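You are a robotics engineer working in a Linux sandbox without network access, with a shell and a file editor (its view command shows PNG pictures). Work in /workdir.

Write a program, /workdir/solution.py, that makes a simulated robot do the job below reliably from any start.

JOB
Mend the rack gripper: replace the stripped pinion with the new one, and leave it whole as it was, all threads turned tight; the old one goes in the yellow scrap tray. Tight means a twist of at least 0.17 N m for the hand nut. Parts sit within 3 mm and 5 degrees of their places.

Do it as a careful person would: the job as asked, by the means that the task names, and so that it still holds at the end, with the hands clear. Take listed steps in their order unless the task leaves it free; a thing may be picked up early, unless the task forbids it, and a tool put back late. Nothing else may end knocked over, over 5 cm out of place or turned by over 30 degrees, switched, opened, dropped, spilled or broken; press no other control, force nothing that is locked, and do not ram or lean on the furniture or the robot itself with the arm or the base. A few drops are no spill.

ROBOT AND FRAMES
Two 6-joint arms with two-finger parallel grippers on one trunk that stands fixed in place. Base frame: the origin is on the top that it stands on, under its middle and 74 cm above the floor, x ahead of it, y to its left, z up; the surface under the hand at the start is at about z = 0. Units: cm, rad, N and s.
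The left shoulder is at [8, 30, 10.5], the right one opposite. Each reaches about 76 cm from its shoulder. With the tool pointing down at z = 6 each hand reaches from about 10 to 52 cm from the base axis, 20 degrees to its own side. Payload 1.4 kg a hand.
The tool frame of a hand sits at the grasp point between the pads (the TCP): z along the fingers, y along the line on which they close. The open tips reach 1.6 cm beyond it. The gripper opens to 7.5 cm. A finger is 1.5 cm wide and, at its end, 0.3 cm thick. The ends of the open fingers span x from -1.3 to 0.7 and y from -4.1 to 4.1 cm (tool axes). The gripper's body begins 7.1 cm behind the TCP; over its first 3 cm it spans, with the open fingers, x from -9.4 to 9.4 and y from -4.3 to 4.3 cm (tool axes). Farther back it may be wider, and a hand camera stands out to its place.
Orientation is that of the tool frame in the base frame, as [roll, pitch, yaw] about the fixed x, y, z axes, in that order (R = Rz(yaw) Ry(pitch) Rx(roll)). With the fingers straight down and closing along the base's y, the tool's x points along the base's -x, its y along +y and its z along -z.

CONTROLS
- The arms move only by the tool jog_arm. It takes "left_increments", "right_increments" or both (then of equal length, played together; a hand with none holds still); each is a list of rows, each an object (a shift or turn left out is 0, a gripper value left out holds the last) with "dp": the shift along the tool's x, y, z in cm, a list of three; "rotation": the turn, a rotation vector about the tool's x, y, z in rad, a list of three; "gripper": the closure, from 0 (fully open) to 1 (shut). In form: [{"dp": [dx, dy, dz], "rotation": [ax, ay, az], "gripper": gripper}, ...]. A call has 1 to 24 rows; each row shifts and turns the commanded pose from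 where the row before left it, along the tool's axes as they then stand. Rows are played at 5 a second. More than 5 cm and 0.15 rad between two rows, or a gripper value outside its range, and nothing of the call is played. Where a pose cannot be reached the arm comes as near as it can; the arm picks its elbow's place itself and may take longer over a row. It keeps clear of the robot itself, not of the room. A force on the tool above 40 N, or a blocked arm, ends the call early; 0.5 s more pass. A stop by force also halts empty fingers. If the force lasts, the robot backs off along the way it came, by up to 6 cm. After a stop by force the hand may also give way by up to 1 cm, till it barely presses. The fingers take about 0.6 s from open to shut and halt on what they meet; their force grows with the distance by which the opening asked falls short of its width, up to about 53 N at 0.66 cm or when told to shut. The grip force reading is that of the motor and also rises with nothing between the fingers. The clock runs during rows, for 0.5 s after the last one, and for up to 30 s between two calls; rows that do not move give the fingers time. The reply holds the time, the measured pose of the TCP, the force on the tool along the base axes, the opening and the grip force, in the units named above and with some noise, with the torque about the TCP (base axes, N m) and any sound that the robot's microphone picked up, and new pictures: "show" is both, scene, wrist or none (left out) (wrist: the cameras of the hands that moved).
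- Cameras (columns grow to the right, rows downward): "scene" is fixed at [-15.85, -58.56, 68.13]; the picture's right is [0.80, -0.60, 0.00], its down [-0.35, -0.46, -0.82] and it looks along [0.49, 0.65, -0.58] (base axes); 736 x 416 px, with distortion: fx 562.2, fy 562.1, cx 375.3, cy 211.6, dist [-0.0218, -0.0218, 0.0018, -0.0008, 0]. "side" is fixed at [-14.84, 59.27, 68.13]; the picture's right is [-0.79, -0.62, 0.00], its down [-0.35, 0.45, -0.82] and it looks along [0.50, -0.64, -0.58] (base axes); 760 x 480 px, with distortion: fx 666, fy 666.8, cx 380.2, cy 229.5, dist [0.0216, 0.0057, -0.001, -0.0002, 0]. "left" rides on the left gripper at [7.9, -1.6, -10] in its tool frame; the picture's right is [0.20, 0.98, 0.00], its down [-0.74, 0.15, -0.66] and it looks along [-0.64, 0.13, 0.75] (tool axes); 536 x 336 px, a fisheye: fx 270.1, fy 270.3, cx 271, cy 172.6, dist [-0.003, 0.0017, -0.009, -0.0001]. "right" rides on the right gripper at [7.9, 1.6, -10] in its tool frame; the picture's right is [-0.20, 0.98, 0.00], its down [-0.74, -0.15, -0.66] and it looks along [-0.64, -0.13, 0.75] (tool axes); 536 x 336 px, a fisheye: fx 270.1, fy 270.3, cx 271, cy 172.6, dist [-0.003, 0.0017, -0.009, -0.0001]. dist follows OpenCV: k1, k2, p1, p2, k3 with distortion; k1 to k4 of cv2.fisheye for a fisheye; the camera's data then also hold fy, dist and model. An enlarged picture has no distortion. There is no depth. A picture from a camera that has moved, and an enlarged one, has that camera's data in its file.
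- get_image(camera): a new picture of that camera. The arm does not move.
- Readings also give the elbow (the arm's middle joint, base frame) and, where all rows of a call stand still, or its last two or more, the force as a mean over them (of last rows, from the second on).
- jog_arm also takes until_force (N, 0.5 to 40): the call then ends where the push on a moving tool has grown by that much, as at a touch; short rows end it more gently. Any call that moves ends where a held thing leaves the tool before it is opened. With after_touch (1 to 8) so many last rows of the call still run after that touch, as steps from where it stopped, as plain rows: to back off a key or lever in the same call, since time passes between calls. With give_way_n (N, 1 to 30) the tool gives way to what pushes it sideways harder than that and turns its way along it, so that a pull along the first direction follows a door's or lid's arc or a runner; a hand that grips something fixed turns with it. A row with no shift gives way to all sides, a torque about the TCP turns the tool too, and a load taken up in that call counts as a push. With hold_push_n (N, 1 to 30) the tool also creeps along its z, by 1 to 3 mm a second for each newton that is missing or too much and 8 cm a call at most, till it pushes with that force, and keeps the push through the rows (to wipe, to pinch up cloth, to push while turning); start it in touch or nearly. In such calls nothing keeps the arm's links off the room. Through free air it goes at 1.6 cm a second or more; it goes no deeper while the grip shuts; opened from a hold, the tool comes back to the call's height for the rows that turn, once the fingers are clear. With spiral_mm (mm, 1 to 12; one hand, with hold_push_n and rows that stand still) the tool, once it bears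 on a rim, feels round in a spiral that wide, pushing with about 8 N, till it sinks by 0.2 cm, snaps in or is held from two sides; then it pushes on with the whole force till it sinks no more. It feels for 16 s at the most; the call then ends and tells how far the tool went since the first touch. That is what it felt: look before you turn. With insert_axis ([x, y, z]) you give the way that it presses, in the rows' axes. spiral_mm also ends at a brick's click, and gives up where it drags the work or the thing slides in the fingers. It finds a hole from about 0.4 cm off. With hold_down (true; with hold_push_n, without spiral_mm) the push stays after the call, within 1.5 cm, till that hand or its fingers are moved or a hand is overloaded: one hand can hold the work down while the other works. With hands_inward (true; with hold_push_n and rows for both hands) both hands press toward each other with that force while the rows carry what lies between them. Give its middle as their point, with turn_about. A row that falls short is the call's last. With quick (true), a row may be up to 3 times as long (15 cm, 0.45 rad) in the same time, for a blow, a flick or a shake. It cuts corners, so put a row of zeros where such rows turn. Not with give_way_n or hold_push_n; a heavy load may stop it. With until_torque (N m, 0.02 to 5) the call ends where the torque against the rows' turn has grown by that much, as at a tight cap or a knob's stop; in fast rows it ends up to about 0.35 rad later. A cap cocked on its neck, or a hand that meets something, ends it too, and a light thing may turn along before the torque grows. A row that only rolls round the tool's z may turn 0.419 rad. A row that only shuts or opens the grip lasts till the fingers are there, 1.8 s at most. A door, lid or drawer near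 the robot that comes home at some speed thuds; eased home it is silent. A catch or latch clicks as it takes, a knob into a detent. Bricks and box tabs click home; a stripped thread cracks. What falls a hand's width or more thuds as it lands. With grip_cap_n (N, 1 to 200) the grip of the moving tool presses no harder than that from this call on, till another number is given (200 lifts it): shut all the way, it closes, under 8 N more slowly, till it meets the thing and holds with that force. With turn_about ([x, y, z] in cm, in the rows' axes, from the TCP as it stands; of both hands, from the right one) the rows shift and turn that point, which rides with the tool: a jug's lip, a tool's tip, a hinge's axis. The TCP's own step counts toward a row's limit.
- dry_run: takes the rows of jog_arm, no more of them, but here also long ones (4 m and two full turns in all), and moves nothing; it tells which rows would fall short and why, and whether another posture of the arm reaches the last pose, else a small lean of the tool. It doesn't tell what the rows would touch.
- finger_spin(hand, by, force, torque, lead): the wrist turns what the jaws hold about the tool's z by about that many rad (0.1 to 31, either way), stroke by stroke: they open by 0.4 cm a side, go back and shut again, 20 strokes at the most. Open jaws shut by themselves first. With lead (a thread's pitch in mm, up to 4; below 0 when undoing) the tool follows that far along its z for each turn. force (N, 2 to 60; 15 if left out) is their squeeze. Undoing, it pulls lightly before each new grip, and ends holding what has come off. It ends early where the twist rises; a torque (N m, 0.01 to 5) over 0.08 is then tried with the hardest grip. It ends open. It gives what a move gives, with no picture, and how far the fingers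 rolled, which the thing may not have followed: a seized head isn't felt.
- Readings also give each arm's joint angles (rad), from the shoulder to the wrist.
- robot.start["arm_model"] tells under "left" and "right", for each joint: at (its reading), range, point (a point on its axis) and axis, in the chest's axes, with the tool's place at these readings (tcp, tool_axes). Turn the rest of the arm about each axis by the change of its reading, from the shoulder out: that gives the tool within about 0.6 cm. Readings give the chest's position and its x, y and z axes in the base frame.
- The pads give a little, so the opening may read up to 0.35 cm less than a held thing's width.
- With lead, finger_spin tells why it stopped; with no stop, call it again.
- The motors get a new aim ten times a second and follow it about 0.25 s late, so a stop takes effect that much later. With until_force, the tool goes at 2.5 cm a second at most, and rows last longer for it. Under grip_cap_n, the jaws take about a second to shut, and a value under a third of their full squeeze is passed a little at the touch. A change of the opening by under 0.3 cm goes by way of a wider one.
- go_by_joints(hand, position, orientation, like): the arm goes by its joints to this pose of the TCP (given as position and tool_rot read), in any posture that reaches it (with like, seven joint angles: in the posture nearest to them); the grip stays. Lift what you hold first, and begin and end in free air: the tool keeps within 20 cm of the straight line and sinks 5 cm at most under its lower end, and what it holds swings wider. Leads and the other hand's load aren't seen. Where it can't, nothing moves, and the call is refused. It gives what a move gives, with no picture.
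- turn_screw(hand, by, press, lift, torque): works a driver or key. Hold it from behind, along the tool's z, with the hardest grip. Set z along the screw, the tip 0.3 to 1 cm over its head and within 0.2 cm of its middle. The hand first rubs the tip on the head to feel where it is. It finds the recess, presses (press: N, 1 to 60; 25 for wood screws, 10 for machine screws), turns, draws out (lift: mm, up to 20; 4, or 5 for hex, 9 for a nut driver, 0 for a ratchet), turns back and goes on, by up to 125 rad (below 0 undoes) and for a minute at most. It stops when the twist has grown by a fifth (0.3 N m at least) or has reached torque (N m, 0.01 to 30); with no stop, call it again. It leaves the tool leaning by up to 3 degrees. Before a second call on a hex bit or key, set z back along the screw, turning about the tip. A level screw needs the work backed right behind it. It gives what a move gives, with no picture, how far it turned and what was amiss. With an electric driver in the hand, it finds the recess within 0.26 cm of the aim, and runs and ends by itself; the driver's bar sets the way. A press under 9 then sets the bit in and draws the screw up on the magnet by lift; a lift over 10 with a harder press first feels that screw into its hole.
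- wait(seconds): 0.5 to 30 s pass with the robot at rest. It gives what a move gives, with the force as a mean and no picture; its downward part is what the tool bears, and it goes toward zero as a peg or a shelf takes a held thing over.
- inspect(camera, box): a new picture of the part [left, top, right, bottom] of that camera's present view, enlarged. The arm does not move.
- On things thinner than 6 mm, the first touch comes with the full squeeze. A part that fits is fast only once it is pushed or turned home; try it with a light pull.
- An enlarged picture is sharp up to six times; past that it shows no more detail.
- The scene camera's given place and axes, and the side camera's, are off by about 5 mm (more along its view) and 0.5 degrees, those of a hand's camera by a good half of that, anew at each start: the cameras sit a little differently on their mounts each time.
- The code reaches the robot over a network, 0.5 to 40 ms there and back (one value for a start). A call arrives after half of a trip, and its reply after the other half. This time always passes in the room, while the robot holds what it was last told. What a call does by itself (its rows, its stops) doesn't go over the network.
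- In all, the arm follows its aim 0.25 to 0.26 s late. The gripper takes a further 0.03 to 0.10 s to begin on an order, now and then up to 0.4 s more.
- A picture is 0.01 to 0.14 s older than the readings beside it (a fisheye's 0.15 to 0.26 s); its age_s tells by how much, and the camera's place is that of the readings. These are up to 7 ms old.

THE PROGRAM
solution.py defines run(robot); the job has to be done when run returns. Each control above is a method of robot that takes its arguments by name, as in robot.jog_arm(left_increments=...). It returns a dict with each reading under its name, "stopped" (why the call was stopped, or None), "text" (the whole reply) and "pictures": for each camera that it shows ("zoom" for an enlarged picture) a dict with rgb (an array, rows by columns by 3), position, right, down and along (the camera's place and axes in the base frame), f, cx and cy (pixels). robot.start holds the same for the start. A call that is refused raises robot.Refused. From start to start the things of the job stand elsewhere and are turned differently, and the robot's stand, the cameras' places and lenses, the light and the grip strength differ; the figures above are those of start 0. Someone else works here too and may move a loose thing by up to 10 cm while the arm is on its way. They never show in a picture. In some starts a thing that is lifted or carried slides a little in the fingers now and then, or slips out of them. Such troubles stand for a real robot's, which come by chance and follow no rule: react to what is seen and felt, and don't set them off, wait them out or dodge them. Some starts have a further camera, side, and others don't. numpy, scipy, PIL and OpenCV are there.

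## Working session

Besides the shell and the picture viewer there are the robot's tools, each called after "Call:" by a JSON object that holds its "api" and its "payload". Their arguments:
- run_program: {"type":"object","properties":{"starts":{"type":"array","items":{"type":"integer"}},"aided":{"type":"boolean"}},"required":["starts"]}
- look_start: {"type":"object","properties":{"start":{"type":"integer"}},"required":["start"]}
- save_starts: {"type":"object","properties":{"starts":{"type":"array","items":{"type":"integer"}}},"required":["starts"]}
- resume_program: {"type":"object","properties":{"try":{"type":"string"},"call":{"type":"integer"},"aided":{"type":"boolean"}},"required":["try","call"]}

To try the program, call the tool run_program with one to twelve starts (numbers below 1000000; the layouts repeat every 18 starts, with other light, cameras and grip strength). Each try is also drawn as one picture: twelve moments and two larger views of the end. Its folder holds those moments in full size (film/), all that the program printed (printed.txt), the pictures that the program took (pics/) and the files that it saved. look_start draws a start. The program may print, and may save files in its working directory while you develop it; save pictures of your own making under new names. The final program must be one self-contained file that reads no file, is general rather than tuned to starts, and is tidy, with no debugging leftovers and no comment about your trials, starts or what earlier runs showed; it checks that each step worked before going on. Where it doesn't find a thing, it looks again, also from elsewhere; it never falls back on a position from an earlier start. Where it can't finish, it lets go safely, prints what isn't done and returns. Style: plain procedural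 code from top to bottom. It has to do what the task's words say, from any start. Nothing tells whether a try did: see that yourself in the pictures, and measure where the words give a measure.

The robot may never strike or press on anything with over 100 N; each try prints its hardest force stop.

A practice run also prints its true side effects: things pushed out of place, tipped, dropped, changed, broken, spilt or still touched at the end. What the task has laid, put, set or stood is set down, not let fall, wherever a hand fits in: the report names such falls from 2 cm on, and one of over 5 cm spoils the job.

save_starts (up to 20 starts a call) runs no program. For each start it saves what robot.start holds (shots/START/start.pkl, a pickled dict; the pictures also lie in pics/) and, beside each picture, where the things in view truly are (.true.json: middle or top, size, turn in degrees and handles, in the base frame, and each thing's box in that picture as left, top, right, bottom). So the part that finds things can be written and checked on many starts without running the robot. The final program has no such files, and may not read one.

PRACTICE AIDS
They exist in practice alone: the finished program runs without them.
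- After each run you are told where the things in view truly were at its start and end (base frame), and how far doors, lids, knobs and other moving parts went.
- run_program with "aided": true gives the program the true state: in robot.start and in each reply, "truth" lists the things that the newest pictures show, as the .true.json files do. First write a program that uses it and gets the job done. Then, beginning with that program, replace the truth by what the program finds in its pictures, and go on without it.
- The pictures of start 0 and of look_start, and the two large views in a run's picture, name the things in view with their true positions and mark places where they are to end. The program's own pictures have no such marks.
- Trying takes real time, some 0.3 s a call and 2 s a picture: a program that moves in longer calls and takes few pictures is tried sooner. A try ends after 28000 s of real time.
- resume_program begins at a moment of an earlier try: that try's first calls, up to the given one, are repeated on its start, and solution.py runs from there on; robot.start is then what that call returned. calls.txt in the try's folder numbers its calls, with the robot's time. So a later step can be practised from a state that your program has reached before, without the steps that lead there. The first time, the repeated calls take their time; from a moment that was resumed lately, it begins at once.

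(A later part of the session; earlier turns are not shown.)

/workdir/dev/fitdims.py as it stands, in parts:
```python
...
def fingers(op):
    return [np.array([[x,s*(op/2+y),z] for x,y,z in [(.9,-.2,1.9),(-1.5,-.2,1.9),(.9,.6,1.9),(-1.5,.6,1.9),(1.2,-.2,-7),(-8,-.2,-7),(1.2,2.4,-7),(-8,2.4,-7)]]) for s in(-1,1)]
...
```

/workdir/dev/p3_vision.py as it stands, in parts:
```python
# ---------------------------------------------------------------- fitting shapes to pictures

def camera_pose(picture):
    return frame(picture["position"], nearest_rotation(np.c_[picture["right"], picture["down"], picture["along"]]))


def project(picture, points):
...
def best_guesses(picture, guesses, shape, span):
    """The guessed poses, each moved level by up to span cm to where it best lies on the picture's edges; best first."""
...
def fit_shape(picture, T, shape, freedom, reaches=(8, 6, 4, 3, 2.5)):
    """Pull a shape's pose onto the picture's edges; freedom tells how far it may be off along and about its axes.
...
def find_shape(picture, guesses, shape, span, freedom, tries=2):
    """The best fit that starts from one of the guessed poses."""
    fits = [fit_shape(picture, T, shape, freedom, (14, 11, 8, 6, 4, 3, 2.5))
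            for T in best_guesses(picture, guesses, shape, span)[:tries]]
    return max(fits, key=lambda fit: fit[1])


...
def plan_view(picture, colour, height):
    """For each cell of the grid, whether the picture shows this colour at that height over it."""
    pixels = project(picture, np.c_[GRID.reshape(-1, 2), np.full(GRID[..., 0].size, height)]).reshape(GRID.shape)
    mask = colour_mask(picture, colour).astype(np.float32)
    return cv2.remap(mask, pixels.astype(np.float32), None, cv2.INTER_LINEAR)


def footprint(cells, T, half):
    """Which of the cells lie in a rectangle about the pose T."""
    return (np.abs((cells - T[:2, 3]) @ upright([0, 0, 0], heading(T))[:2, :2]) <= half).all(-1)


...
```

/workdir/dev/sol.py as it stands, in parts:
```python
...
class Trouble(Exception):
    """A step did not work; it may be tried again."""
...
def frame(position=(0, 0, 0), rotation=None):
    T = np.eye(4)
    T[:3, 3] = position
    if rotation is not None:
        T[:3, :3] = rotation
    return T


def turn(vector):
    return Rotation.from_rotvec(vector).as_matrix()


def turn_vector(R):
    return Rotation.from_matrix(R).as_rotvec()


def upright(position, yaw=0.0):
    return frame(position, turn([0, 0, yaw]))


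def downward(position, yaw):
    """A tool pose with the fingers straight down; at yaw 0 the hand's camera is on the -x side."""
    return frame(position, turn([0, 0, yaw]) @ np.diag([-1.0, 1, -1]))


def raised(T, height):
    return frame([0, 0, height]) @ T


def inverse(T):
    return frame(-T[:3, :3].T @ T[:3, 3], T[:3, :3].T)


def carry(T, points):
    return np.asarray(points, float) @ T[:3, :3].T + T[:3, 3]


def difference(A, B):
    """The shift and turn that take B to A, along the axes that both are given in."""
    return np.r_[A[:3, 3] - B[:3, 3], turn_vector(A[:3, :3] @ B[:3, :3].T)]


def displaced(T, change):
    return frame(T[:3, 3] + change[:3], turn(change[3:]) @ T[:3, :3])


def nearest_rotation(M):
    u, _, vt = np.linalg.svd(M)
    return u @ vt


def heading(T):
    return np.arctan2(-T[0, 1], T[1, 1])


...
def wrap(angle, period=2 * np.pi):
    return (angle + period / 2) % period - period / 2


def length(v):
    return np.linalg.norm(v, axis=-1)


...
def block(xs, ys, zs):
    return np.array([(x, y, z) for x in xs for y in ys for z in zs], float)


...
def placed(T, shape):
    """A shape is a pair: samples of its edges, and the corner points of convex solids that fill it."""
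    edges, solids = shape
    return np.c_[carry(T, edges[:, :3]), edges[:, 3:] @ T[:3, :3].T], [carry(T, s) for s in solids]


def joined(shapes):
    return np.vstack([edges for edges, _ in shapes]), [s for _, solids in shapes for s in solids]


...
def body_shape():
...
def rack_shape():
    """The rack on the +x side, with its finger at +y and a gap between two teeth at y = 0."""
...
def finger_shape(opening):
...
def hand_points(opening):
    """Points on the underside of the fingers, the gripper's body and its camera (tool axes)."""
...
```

```bash
cd /workdir/dev && cat > p4_arms.py <<'E'
# ---------------------------------------------------------------- arms

def tool_reading(reply, hand):
    return frame(reply[hand + "_position"], Rotation.from_euler("xyz", reply[hand + "_tool_rot"]).as_matrix())


def new_arm(start, hand):
    """An arm's model and state.

    "joints" and "aim" are in the motors' terms; the true joint angles differ from theirs by "offsets". "mount" is
    the camera's pose in the tool's frame, and "hold" that of the "held" part.
    """
    model = start["arm_model"][hand]
    chest = frame(start["chest position"], nearest_rotation(np.array(start["chest axes"]).T))
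    axes = np.array(model["axis"])[JOINTS] @ chest[:3, :3].T
    arm = {"hand": hand, "rest": np.array(model["at"])[JOINTS], "range": np.array(model["range"])[JOINTS],
           "axes": axes / length(axes)[:, None], "pivots": carry(chest, np.array(model["point"])[JOINTS]),
           "tool": chest @ frame(model["tcp"], nearest_rotation(np.array(model["tool_axes"]).T)),
           "offsets": np.zeros(6), "mount": inverse(tool_reading(start, hand)) @ camera_pose(start["pictures"][hand]),
           "held": None, "hold": None, "calibrated": False}
    note_reply(arm, start)
    start_afresh(arm)
    return arm


def start_afresh(arm):
    arm.update(aim=forward(arm, arm["joints"])[0], meant=arm["joints"], drag=np.zeros(6))


def note_reply(arm, reply):
    hand = arm["hand"]
    joints = np.array(reply[hand + "_joint angles"])[JOINTS]
    finer = solve_joints(arm, tool_reading(reply, hand), joints)
    arm.update(joints=joints if finer is None else finer, opening=reply[hand + "_opening"])
    return reply


def forward(arm, joints):
    """The tool's pose at these joint angles, and its Jacobian."""
    T, axes, pivots = np.eye(4), [], []
    for axis, pivot, R in zip(arm["axes"], arm["pivots"], turn(arm["axes"] * (joints - arm["rest"])[:, None])):
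        axes.append(T[:3, :3] @ axis)
        pivots.append(carry(T, pivot))
        T = T @ frame(pivot - R @ pivot, R)
    T = T @ arm["tool"]
    return T, np.c_[np.cross(axes, T[:3, 3] - pivots), axes].T


def polar(arm, position):
    """The distance and bearing of a place from the arm's base."""
    x, y = position[:2] - arm["pivots"][0, :2]
    return np.hypot(x, y), np.arctan2(y, x)


def solve_joints(arm, T, joints=None):
    """Joint angles, elbow up, that put the tool at T; None if it is out of reach."""
    if joints is None:
        bearing = polar(arm, carry(T @ inverse(arm["tool"]), arm["pivots"][5]))[1]
        joints = np.array([bearing * np.sign(arm["axes"][0, 2]), 0.3, 1.6, 1.2, np.pi / 2,
                           wrap(heading(T) - bearing) * np.sign(arm["axes"][5, 2])])
    for _ in range(14):
        pose, J = forward(arm, joints)
        miss = difference(T, pose)
        if np.abs(miss).max() < 2e-4:
            return joints
        step = np.linalg.lstsq(J, miss, rcond=None)[0]
        joints = joints + step * min(1, 0.5 / np.abs(step).max())
    return None


def true_pose(arm):
    return forward(arm, arm["joints"] + arm["offsets"])[0]


def meant_pose(arm):
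    return forward(arm, arm["meant"] + arm["offsets"])[0]


def joints_for(arm, T, margin=0.04):
    """The motors' angles that truly put the tool at T; None if they cannot."""
    joints = solve_joints(arm, T)
    if joints is None:
        return None
    joints = joints - arm["offsets"]
    return joints if np.all((joints > arm["range"][:, 0] + margin) & (joints < arm["range"][:, 1] - margin)) else None


def leaning_joints(arm, T):
    """The motors' angles for T, with the fingers leaning outward as far as the wrist needs it."""
    bearing, angle = polar(arm, T[:3, 3])[1], 0
    while angle < 1:
        joints = solve_joints(arm, displaced(T, angle * np.array([0, 0, 0, np.sin(bearing), -np.cos(bearing), 0])))
        excess = 0.15 if joints is None else joints[3] - arm["offsets"][3] - arm["range"][3, 1] + 0.02
        if excess <= 0:
            return np.clip(joints - arm["offsets"], arm["range"][:, 0] + 0.015, arm["range"][:, 1] - 0.015)
        angle += 0.6 * excess + 0.004
    raise Trouble(f"the {arm['hand']} hand cannot reach {np.round(T[:3, 3], 1)}")


def play(robot, arm, way, opening=None, **options):
    """Lead the motors through a list of joint angles, one row for each, aiming ahead of each joint's friction.

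    With an opening, the fingers go to it first. Notices when a held part has left the fingers.
    """
    rows = [] if opening is None else [{"gripper": 1 - opening / 7.5}]
    for joints in way:
        arm["drag"] = np.clip(arm["drag"] + (joints - arm["meant"]) / 0.003, -1, 1)
        arm["meant"] = joints
        aimed = np.clip(joints + arm["drag"] * FRICTION, arm["range"][:, 0] + 0.014, arm["range"][:, 1] - 0.014)
        step = inverse(arm["aim"]) @ forward(arm, aimed)[0]
        rows.append({"dp": step[:3, 3].tolist(), "rotation": turn_vector(step[:3, :3]).tolist()})
        arm["aim"] = arm["aim"] @ step
    for first in range(0, len(rows), 24):
        reply = note_reply(arm, robot.jog_arm(**{arm["hand"] + "_increments": rows[first:first + 24]},
                                              quick=True, **options))
        if reply["stopped"]:
            start_afresh(arm)
        part = arm["held"]
        if part and arm["opening"] < part["squeezed"] + 0.25:
            part.update(pose=true_pose(arm) @ arm["hold"], lost=True)
            arm["held"] = None
            raise Trouble(f"the {part['name']} slipped out of the fingers")
        if reply["stopped"]:
            if "until_torque" in options:
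                break
            raise Trouble(f"the {arm['hand']} arm was stopped: {reply['stopped']}")
    return reply


def correct_aim(arm, share):
    """In free air the motors' place tells where their aim lies; the next rows make up for its error."""
    told = forward(arm, arm["joints"] + arm["drag"] * FRICTION)[0]
    arm["aim"] = displaced(arm["aim"], share * difference(told, arm["aim"]))


def straight(arm, here, T, step):
    """Joint angles along the straight way between two true poses."""
    change = difference(T, here)
    count = int(max(length(change[:3]) / step, length(change[3:]) / 0.15)) + 1
    return [leaning_joints(arm, displaced(here, change * (k + 1) / count)) for k in range(count)]


def glide(robot, arm, T, step=0.4):
    way = straight(arm, meant_pose(arm), T, step)
    return play(robot, arm, way + way[-1:])


def shift_up(robot, arm, height, step=0.4):
    return glide(robot, arm, raised(meant_pose(arm), height), step)


def set_opening(robot, arm, opening, **options):
    return play(robot, arm, [], opening, **options)


def held_up(arm):
    """How far the tool stays above the place that it is sent to."""
    return true_pose(arm)[2, 3] - meant_pose(arm)[2, 3]


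E
cat > p5_ways.py <<'E'
# ---------------------------------------------------------------- ways through the room

def part_points(part):
    return carry(part["pose"], part["outline"])


def cell_index(points):
    return np.clip(np.round((points[..., :2] - GRID[0, 0]) / CELL).astype(int), 0, np.array(GRID.shape[:2]) - 1)


def ground(room, without=()):
    """How high things stand over each cell. Where no bare table was seen, a slope is taken to rise from its edge."""
    H, known = room["housing"], room["bare"].copy()
    blocks = [(H, (5.6, 8.6), 0.8), (H, (4.5, 7.7), DECK)]
    for side, shift in zip((1, -1), room["racks"]):
        blocks += [(H @ frame([side * STUD_X, 0, 0]), (0.4, 0.4), STUD_TOP),
                   (H @ frame([0, side * (FINGER_Y + shift), 0]), (0.9, 0.75), RACK_TOP)]
    heights = np.zeros(known.shape, np.float32)
    for T, half, top in blocks:
        heights = np.maximum(heights, top * footprint(GRID, T, half))
    posts = [((0, 0), 5.6, 5), ((0, 0), 3.2, 40)] + [(arm["pivots"][0, :2], 5, 40) for arm in room["arms"].values()]
    for middle, radius, top in posts:
        heights = np.maximum(heights, top * (length(GRID - middle) < radius))
    if room["tray"] is not None:
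        away = length(GRID - room["tray"][:2, 3])
        heights = np.maximum(heights, np.where(away < 3.8, 0.4, 3.0) * (away < 8))
    for part in room["parts"]:
        if part["pose"] is not None and not part["lost"] and all(arm["held"] is not part for arm in room["arms"].values()):
            points = part_points(part)
            under = np.zeros(known.shape, np.uint8)
            cv2.fillConvexPoly(under, cv2.convexHull(cell_index(points)[:, ::-1].astype(np.int32)), 1)
            known |= widened(under, 1.2) > 0
            if all(part is not other for other in without):
                heights = np.maximum(heights, points[:, 2].max() * under)
    known |= widened(heights, 1.2) > 0
    slope = 1.4 * CELL * (cv2.distanceTransform((~known).astype(np.uint8), cv2.DIST_L2, 3) - 1)
    return np.maximum(heights, slope).astype(np.float32)


def widened(heights, margin):
    size = 2 * round(margin / CELL) + 1
    return cv2.dilate(heights, cv2.getStructuringElement(cv2.MORPH_ELLIPSE, (size, size)))


def depth_into(heights, T, points):
    """By how much a pose has to rise for the points, given in its axes, to lie above the heights."""
    points = carry(T, points)
    return (heights[tuple(cell_index(points).T)] - points[:, 2]).max()


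def best_pose(room, arm, poses, opening, part, need=0.4):
    """Of these tool poses, the one within reach that leaves the hand most room and its camera a clear view."""
    heights = ground(room, [part])
    wider = {margin: widened(heights, margin) for margin in (0.4, 0.8, 1.6, 2.4)}
    points = np.r_[hand_points(opening), np.linspace([2.5, 0, -1.5], arm["mount"][:3, 3], 8)]
    rated = []
    for T in poses:
        margin = max([0] + [m for m in wider if depth_into(wider[m], T, points) < 0.02])
        roll = abs(wrap(heading(T) - polar(arm, T[:3, 3])[1]))
        turning = abs(wrap(heading(T) - heading(meant_pose(arm))))
        if margin >= need:
            rated.append((0.35 * roll + 0.5 * turning - margin, T))
    for _, T in sorted(rated, key=lambda pair: pair[0]):
        if joints_for(arm, T) is not None and joints_for(arm, raised(T, 3.2), 0.02) is not None:
            return T
    return None


def swing(arm, T, timing):
    """Poses from the present one to T that swing round the arm's base; timing below 1 turns the hand early."""
    ends = []
    for pose in (meant_pose(arm), T):
        radius, bearing = polar(arm, pose[:3, 3])
        tilt = turn_vector(inverse(downward([0, 0, 0], heading(pose)))[:3, :3] @ pose[:3, :3])
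        ends.append(np.array([radius, bearing, wrap(heading(pose) - bearing), pose[2, 3], *tilt]))
    change = np.abs(ends[1] - ends[0])
    count = int(max(np.hypot(change[0], change[1] * max(ends[0][0], ends[1][0])), 10 * length(change[[2, 4, 5]]))) + 2
    poses = []
    for share in np.linspace(0, 1, count):
        radius, bearing, _, height, *tilt = ends[0] + share * (ends[1] - ends[0])
        roll = ends[0][2] + np.clip(2 * share - timing if timing in (0, 1) else share, 0, 1) * (ends[1][2] - ends[0][2])
        place = arm["pivots"][0, :2] + radius * np.array([np.cos(bearing), np.sin(bearing)])
        poses.append(downward([*place, height], bearing + roll) @ frame(rotation=turn(tilt)))
    return poses


def way_to(room, arm, T):
    """Joint angles that take the hand up, over whatever stands in its way, and down to T."""
    here = meant_pose(arm)
    change = difference(T, here)
    if length(change[:2]) < 1.5 and length(change[3:]) < 0.3:
        return straight(arm, here, T, 1.5)
    heights = np.maximum(widened(ground(room), 0.8), 2) + 1
    points = hand_points(arm["opening"])
    if arm["held"]:
        points = np.r_[points, carry(arm["hold"], arm["held"]["outline"])]
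    routes = []
    for timing in (0.5, 0, 1):
        poses = swing(arm, T, timing)
        levels = np.array([pose[2, 3] + depth_into(heights, pose, points) for pose in poses])
        routes.append((levels.max() + 0.3 * (timing != 0.5), poses, maximum_filter1d(levels, 7)))
    top, poses, levels = min(routes, key=lambda route: route[0])
    if top > 26:
        raise Trouble(f"the {arm['hand']} hand has no clear way to {np.round(T[:3, 3], 1)}")
    levels = np.maximum(levels, np.minimum(here[2, 3], T[2, 3]))
    levels = np.minimum(np.maximum.accumulate(np.maximum(levels, here[2, 3] - np.arange(len(levels)))),
                        np.maximum.accumulate(np.maximum(levels[::-1], T[2, 3] - np.arange(len(levels))))[::-1])
    poses = [raised(pose, level - pose[2, 3]) for pose, level in zip(poses, levels)]
    way = straight(arm, here, poses[0], 2)
    way.append(way[-1])
    for before, after in zip(poses[::2], poses[2::2] + poses[-1:]):
        steps = int(max(length(difference(after, before)[:3]) / 3.5, length(difference(after, before)[3:]) / 0.3)) + 1
        way += [leaning_joints(arm, displaced(before, difference(after, before) * (k + 1) / steps)) for k in range(steps)]
    return way + way[-1:] + straight(arm, poses[-1], T, 2)


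def travel(robot, room, arm, T):
    way = way_to(room, arm, T)
    play(robot, arm, way + way[-1:])
    correct_aim(arm, 0.7)


def arrive(robot, room, arm, T):
    """Go to the true pose T and come down onto it with every joint from the same side each time."""
    joints = leaning_joints(arm, T)
    fall = np.linalg.solve(forward(arm, joints)[1], [0, 0, 1, 0, 0, 0])
    sway = np.array([0.012, 0, 0, 0, -0.022, 0.022])
    landing = [joints + height * fall + share * sway
               for height, share in ((0.7, 1), (0.7, 1), (0.55, 0.6), (0.35, 0.25), (0.15, 0), (0, 0), (0, 0), (0, 0))]
    play(robot, arm, way_to(room, arm, raised(T, 0.7))[:-1] + landing)
    correct_aim(arm, 0.8)


def rest_pose(arm):
    return downward(arm["pivots"][0] * [1, 1.05, 0] + [19, 0, 15], 0)


def withdraw(robot, room, arm):
    if length(meant_pose(arm)[:3, 3] - rest_pose(arm)[:3, 3]) > 3:
        travel(robot, room, arm, rest_pose(arm))


def go_to_look(robot, room, arm, place, swerve=0.0):
    """Hold the hand high, so that its camera sees the place beyond the fingertips."""
    radius, bearing = polar(arm, place)
    stand = np.clip(radius - 4, 20, 32)
    bearing = np.clip(bearing + swerve, -1.3, 1.3)
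    position = np.array([*(arm["pivots"][0, :2] + stand * np.array([np.cos(bearing), np.sin(bearing)])), 15.5])
    back = position + [-8 * np.cos(bearing), -8 * np.sin(bearing), 10]
    yaw = bearing + np.clip(wrap(np.arctan2(*(place[:2] - back[:2])[::-1]) - bearing), -1.8, 1.8)
    tilt = np.clip(np.arctan2(length(place[:2] - back[:2]), 25) - 0.45, 0, 0.5)
    travel(robot, room, arm, downward(position, yaw) @ frame(rotation=turn([0, -tilt, 0])))


E
cat > p6_looking.py <<'E'
# ---------------------------------------------------------------- looking

def view(robot, room, camera, points=None):
    """A new picture; with points, one that is enlarged to take them in. Its screens are solids that hide things."""
    picture = dict(room["cameras"][camera], screens=[])
    arm = room["arms"].get(camera)
    if arm:
        tool = true_pose(arm)
        picture.update(pose=tool @ arm["mount"], screens=placed(tool, finger_shape(arm["opening"]))[1])
    if points is None:
        picture["rgb"] = robot.get_image(camera=camera)["pictures"][camera]["rgb"]
        if not arm or arm["calibrated"]:
            room["bare"] |= cv2.erode(plan_view(picture, "table", 0), np.ones((3, 3), np.uint8)) > 0.9
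    else:
        size, pixels = np.array(picture["rgb"].shape[1::-1]), project(picture, points)
        low = np.clip(pixels.min(0), 0, size - 24)
        box = [int(v) for v in (*low, *np.clip(pixels.max(0), low + 24, size))]
        zoom = robot.inspect(camera=camera, box=box)["pictures"]["zoom"]
        picture = {**{key: picture[key] for key in ("pose", "screens", "green")},
                   **{key: zoom[key] for key in ("rgb", "f", "cx", "cy")}}
    return dict(picture, tones=255 * np.sqrt(picture["rgb"].astype(np.float32) / 255))


def around(points, margin):
    return (points[:, None] + block((-margin, margin), (-margin, margin), [0])).reshape(-1, 3)


def rack_pose(side, shift):
    return upright([0, side * shift, 0], (side < 0) * np.pi)


def housing_shape(room):
    edges, solids = joined([body_shape()] + [placed(rack_pose(*rack), rack_shape()) for rack in zip((1, -1), room["racks"])])
    for part in room["parts"]:
        if part["seated"]:
            solids += placed(inverse(room["housing"]) @ part["pose"], part["shape"])[1]
    return edges, solids


def fit_housing(robot, room, camera, span, yaws=(0,)):
    """An enlarged picture of the housing, where it seems to stand in it, and the fit's quality."""
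    H = room["housing"]
    picture = view(robot, room, camera, around(carry(H, block((-4.5, 4.5), (-7, 7), (4, 8))), span / 2))
    guesses = [H @ upright([0, 0, 0], yaw) for yaw in yaws]
    T, quality = find_shape(picture, guesses, housing_shape(room), span, [1.5, 1.5, 1.5, 0.06, 0.06, 0.1])
    if span > 1:
        T, quality = find_shape(picture, [T], housing_shape(room), 0.5, [1, 1, 1, 0.06, 0.06, 0.06])
    return picture, T, quality


def take_bearings(robot, room, arm, span=0.6):
    """Tell from a picture of the housing where the hand truly is; returns the picture."""
    for span in (span, 3):
        picture, T, quality = fit_housing(robot, room, arm["hand"], span)
        mend = room["housing"] @ inverse(T)
        joints = solve_joints(arm, mend @ true_pose(arm), arm["joints"])
        if quality > 0.5 and joints is not None:
            arm["offsets"] = joints - arm["joints"]
            return dict(picture, pose=mend @ picture["pose"], screens=[carry(mend, s) for s in picture["screens"]])
    raise Trouble(f"the {arm['hand']} hand's camera does not make out the housing")


def measure_racks(room, picture):
    """How far each rack's finger stands outward of the place in rack_shape."""
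    edges, solids = housing_shape(room)
    picture = dict(picture, screens=picture["screens"] + [carry(room["housing"], s) for s in solids[:5] + solids[9:]])
    for k, side in enumerate((1, -1)):
        guesses = [room["housing"] @ rack_pose(side, shift) for shift in np.arange(-2, 0.9, 0.07)]
        T = best_guesses(picture, guesses, rack_shape(), 0)[0]
        T, quality = fit_shape(picture, T, rack_shape(), [0.02, 0.3, 0.01, 0.001, 0.001, 0.001], (4, 3, 2.5))
        if quality > 0.35:
            room["racks"][k] = side * (inverse(room["housing"]) @ T)[1, 3]


def calibrate_camera(robot, room, arm):
    """Find where the camera sits on the hand from the look of the open fingers."""
    edges = finger_shape(7.5)[0]
    for yaw in (0, 0.9, -0.9, 1.6, -1.6):
        glide(robot, arm, downward(rest_pose(arm)[:3, 3], yaw), 2.5)
        tool = true_pose(arm)
        picture = dict(view(robot, room, arm["hand"], carry(tool, block([0.7], (-4.6, 4.6), (2.5, -2)))), screens=[])
        T, quality = find_shape(picture, [tool], (edges, []), 0.9, [0.4, 0.4, 0.4, 0.006, 0.006, 0.006])
        if quality > 0.75:
            arm["mount"] = inverse(T) @ picture["pose"]
            return
    raise Trouble(f"the {arm['hand']} hand's camera does not make out its fingers")


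def calibrate_arm(robot, room, arm, first):
    """Fit the joints' offsets, and for the first arm the housing's place too, to several views of the housing."""
    H, views = room["housing"], []
    go_to_look(robot, room, arm, H[:3, 3])
    for roll in (None, 1.2, -1.2, 0) if first else [None]:
        if roll is not None:
            arrive(robot, room, arm, downward(H[:3, 3] + [0, 0, 13], polar(arm, H[:3, 3])[1] + roll))
        _, T, quality = fit_housing(robot, room, arm["hand"], 1.2 if views else 4, (0,) if views else (0, -0.1, 0.1))
        if quality > 0.5:
            views.append((arm["joints"], inverse(T) @ true_pose(arm)))
        if not views:
            raise Trouble(f"the {arm['hand']} hand's camera does not make out the housing")

        def misfit(x):
            seen = [difference(H @ upright([*x[:2], 0], x[2]) @ tool, forward(arm, joints + x[3:])[0])
                    for joints, tool in views]
            return np.r_[np.ravel(seen / np.repeat([0.08, 0.006], 3)), x[:3] / [0.8, 0.8, 0.08] * (1 if first else 1000),
                         x[3:] / 0.025]

        x = least_squares(misfit, np.zeros(9)).x
        move = H @ upright([*x[:2], 0], x[2]) @ inverse(room["housing"])
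        for part in room["parts"]:
            if part["seated"]:
                part["pose"] = move @ part["pose"]
        room["housing"], arm["offsets"] = move @ room["housing"], x[3:]
    arm["calibrated"] = True


def sight_part(robot, room, camera, part, span):
    """Look closely at a part that should stand upright near its noted pose, and note where it does."""
    pose = part["pose"]
    picture = view(robot, room, camera, around(part_points(part), span + 0.2))
    yaws = [0]
    if part["period"] and span > 0.6:
        yaws = np.linspace(-0.19, 0.19, 7)
    T, quality = find_shape(picture, [pose @ upright([0, 0, 0], yaw) for yaw in yaws], part["shape"], span,
                            [1, 1, 0.4, 0.012, 0.012, 0.2])
    if quality < (0.45 if part["colour"] == "brown" else 0.6):
        return False
    part["pose"] = upright(T[:3, 3], heading(T))
    return True


def check_hold(robot, room, arm):
    """Measure how the part lies in the fingers."""
    part, tool = arm["held"], true_pose(arm)
    picture = view(robot, room, arm["hand"], around(carry(tool @ arm["hold"], part["outline"]), 0.4))
    T, quality = find_shape(picture, [tool @ arm["hold"]], part["shape"], 0.6, [0.3, 0.3, 0.3, 0.03, 0.03, 0.05])
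    if quality < 0.55:
        guesses = [tool @ frame([0, 0, 1], turn([0, tilt, 0])) @ frame([0, 0, slide - 1]) @ arm["hold"]
                   for tilt in np.linspace(-0.45, 0.45, 7) for slide in (0, 0.4)]
        T, quality = find_shape(picture, guesses, part["shape"], 0.8, [0.4, 0.4, 0.4, 0.1, 0.1, 0.1], 4)
    if quality < 0.45:
        return False
    arm["hold"] = inverse(tool) @ T
    return True


E
echo ok
```

```text
ok
```

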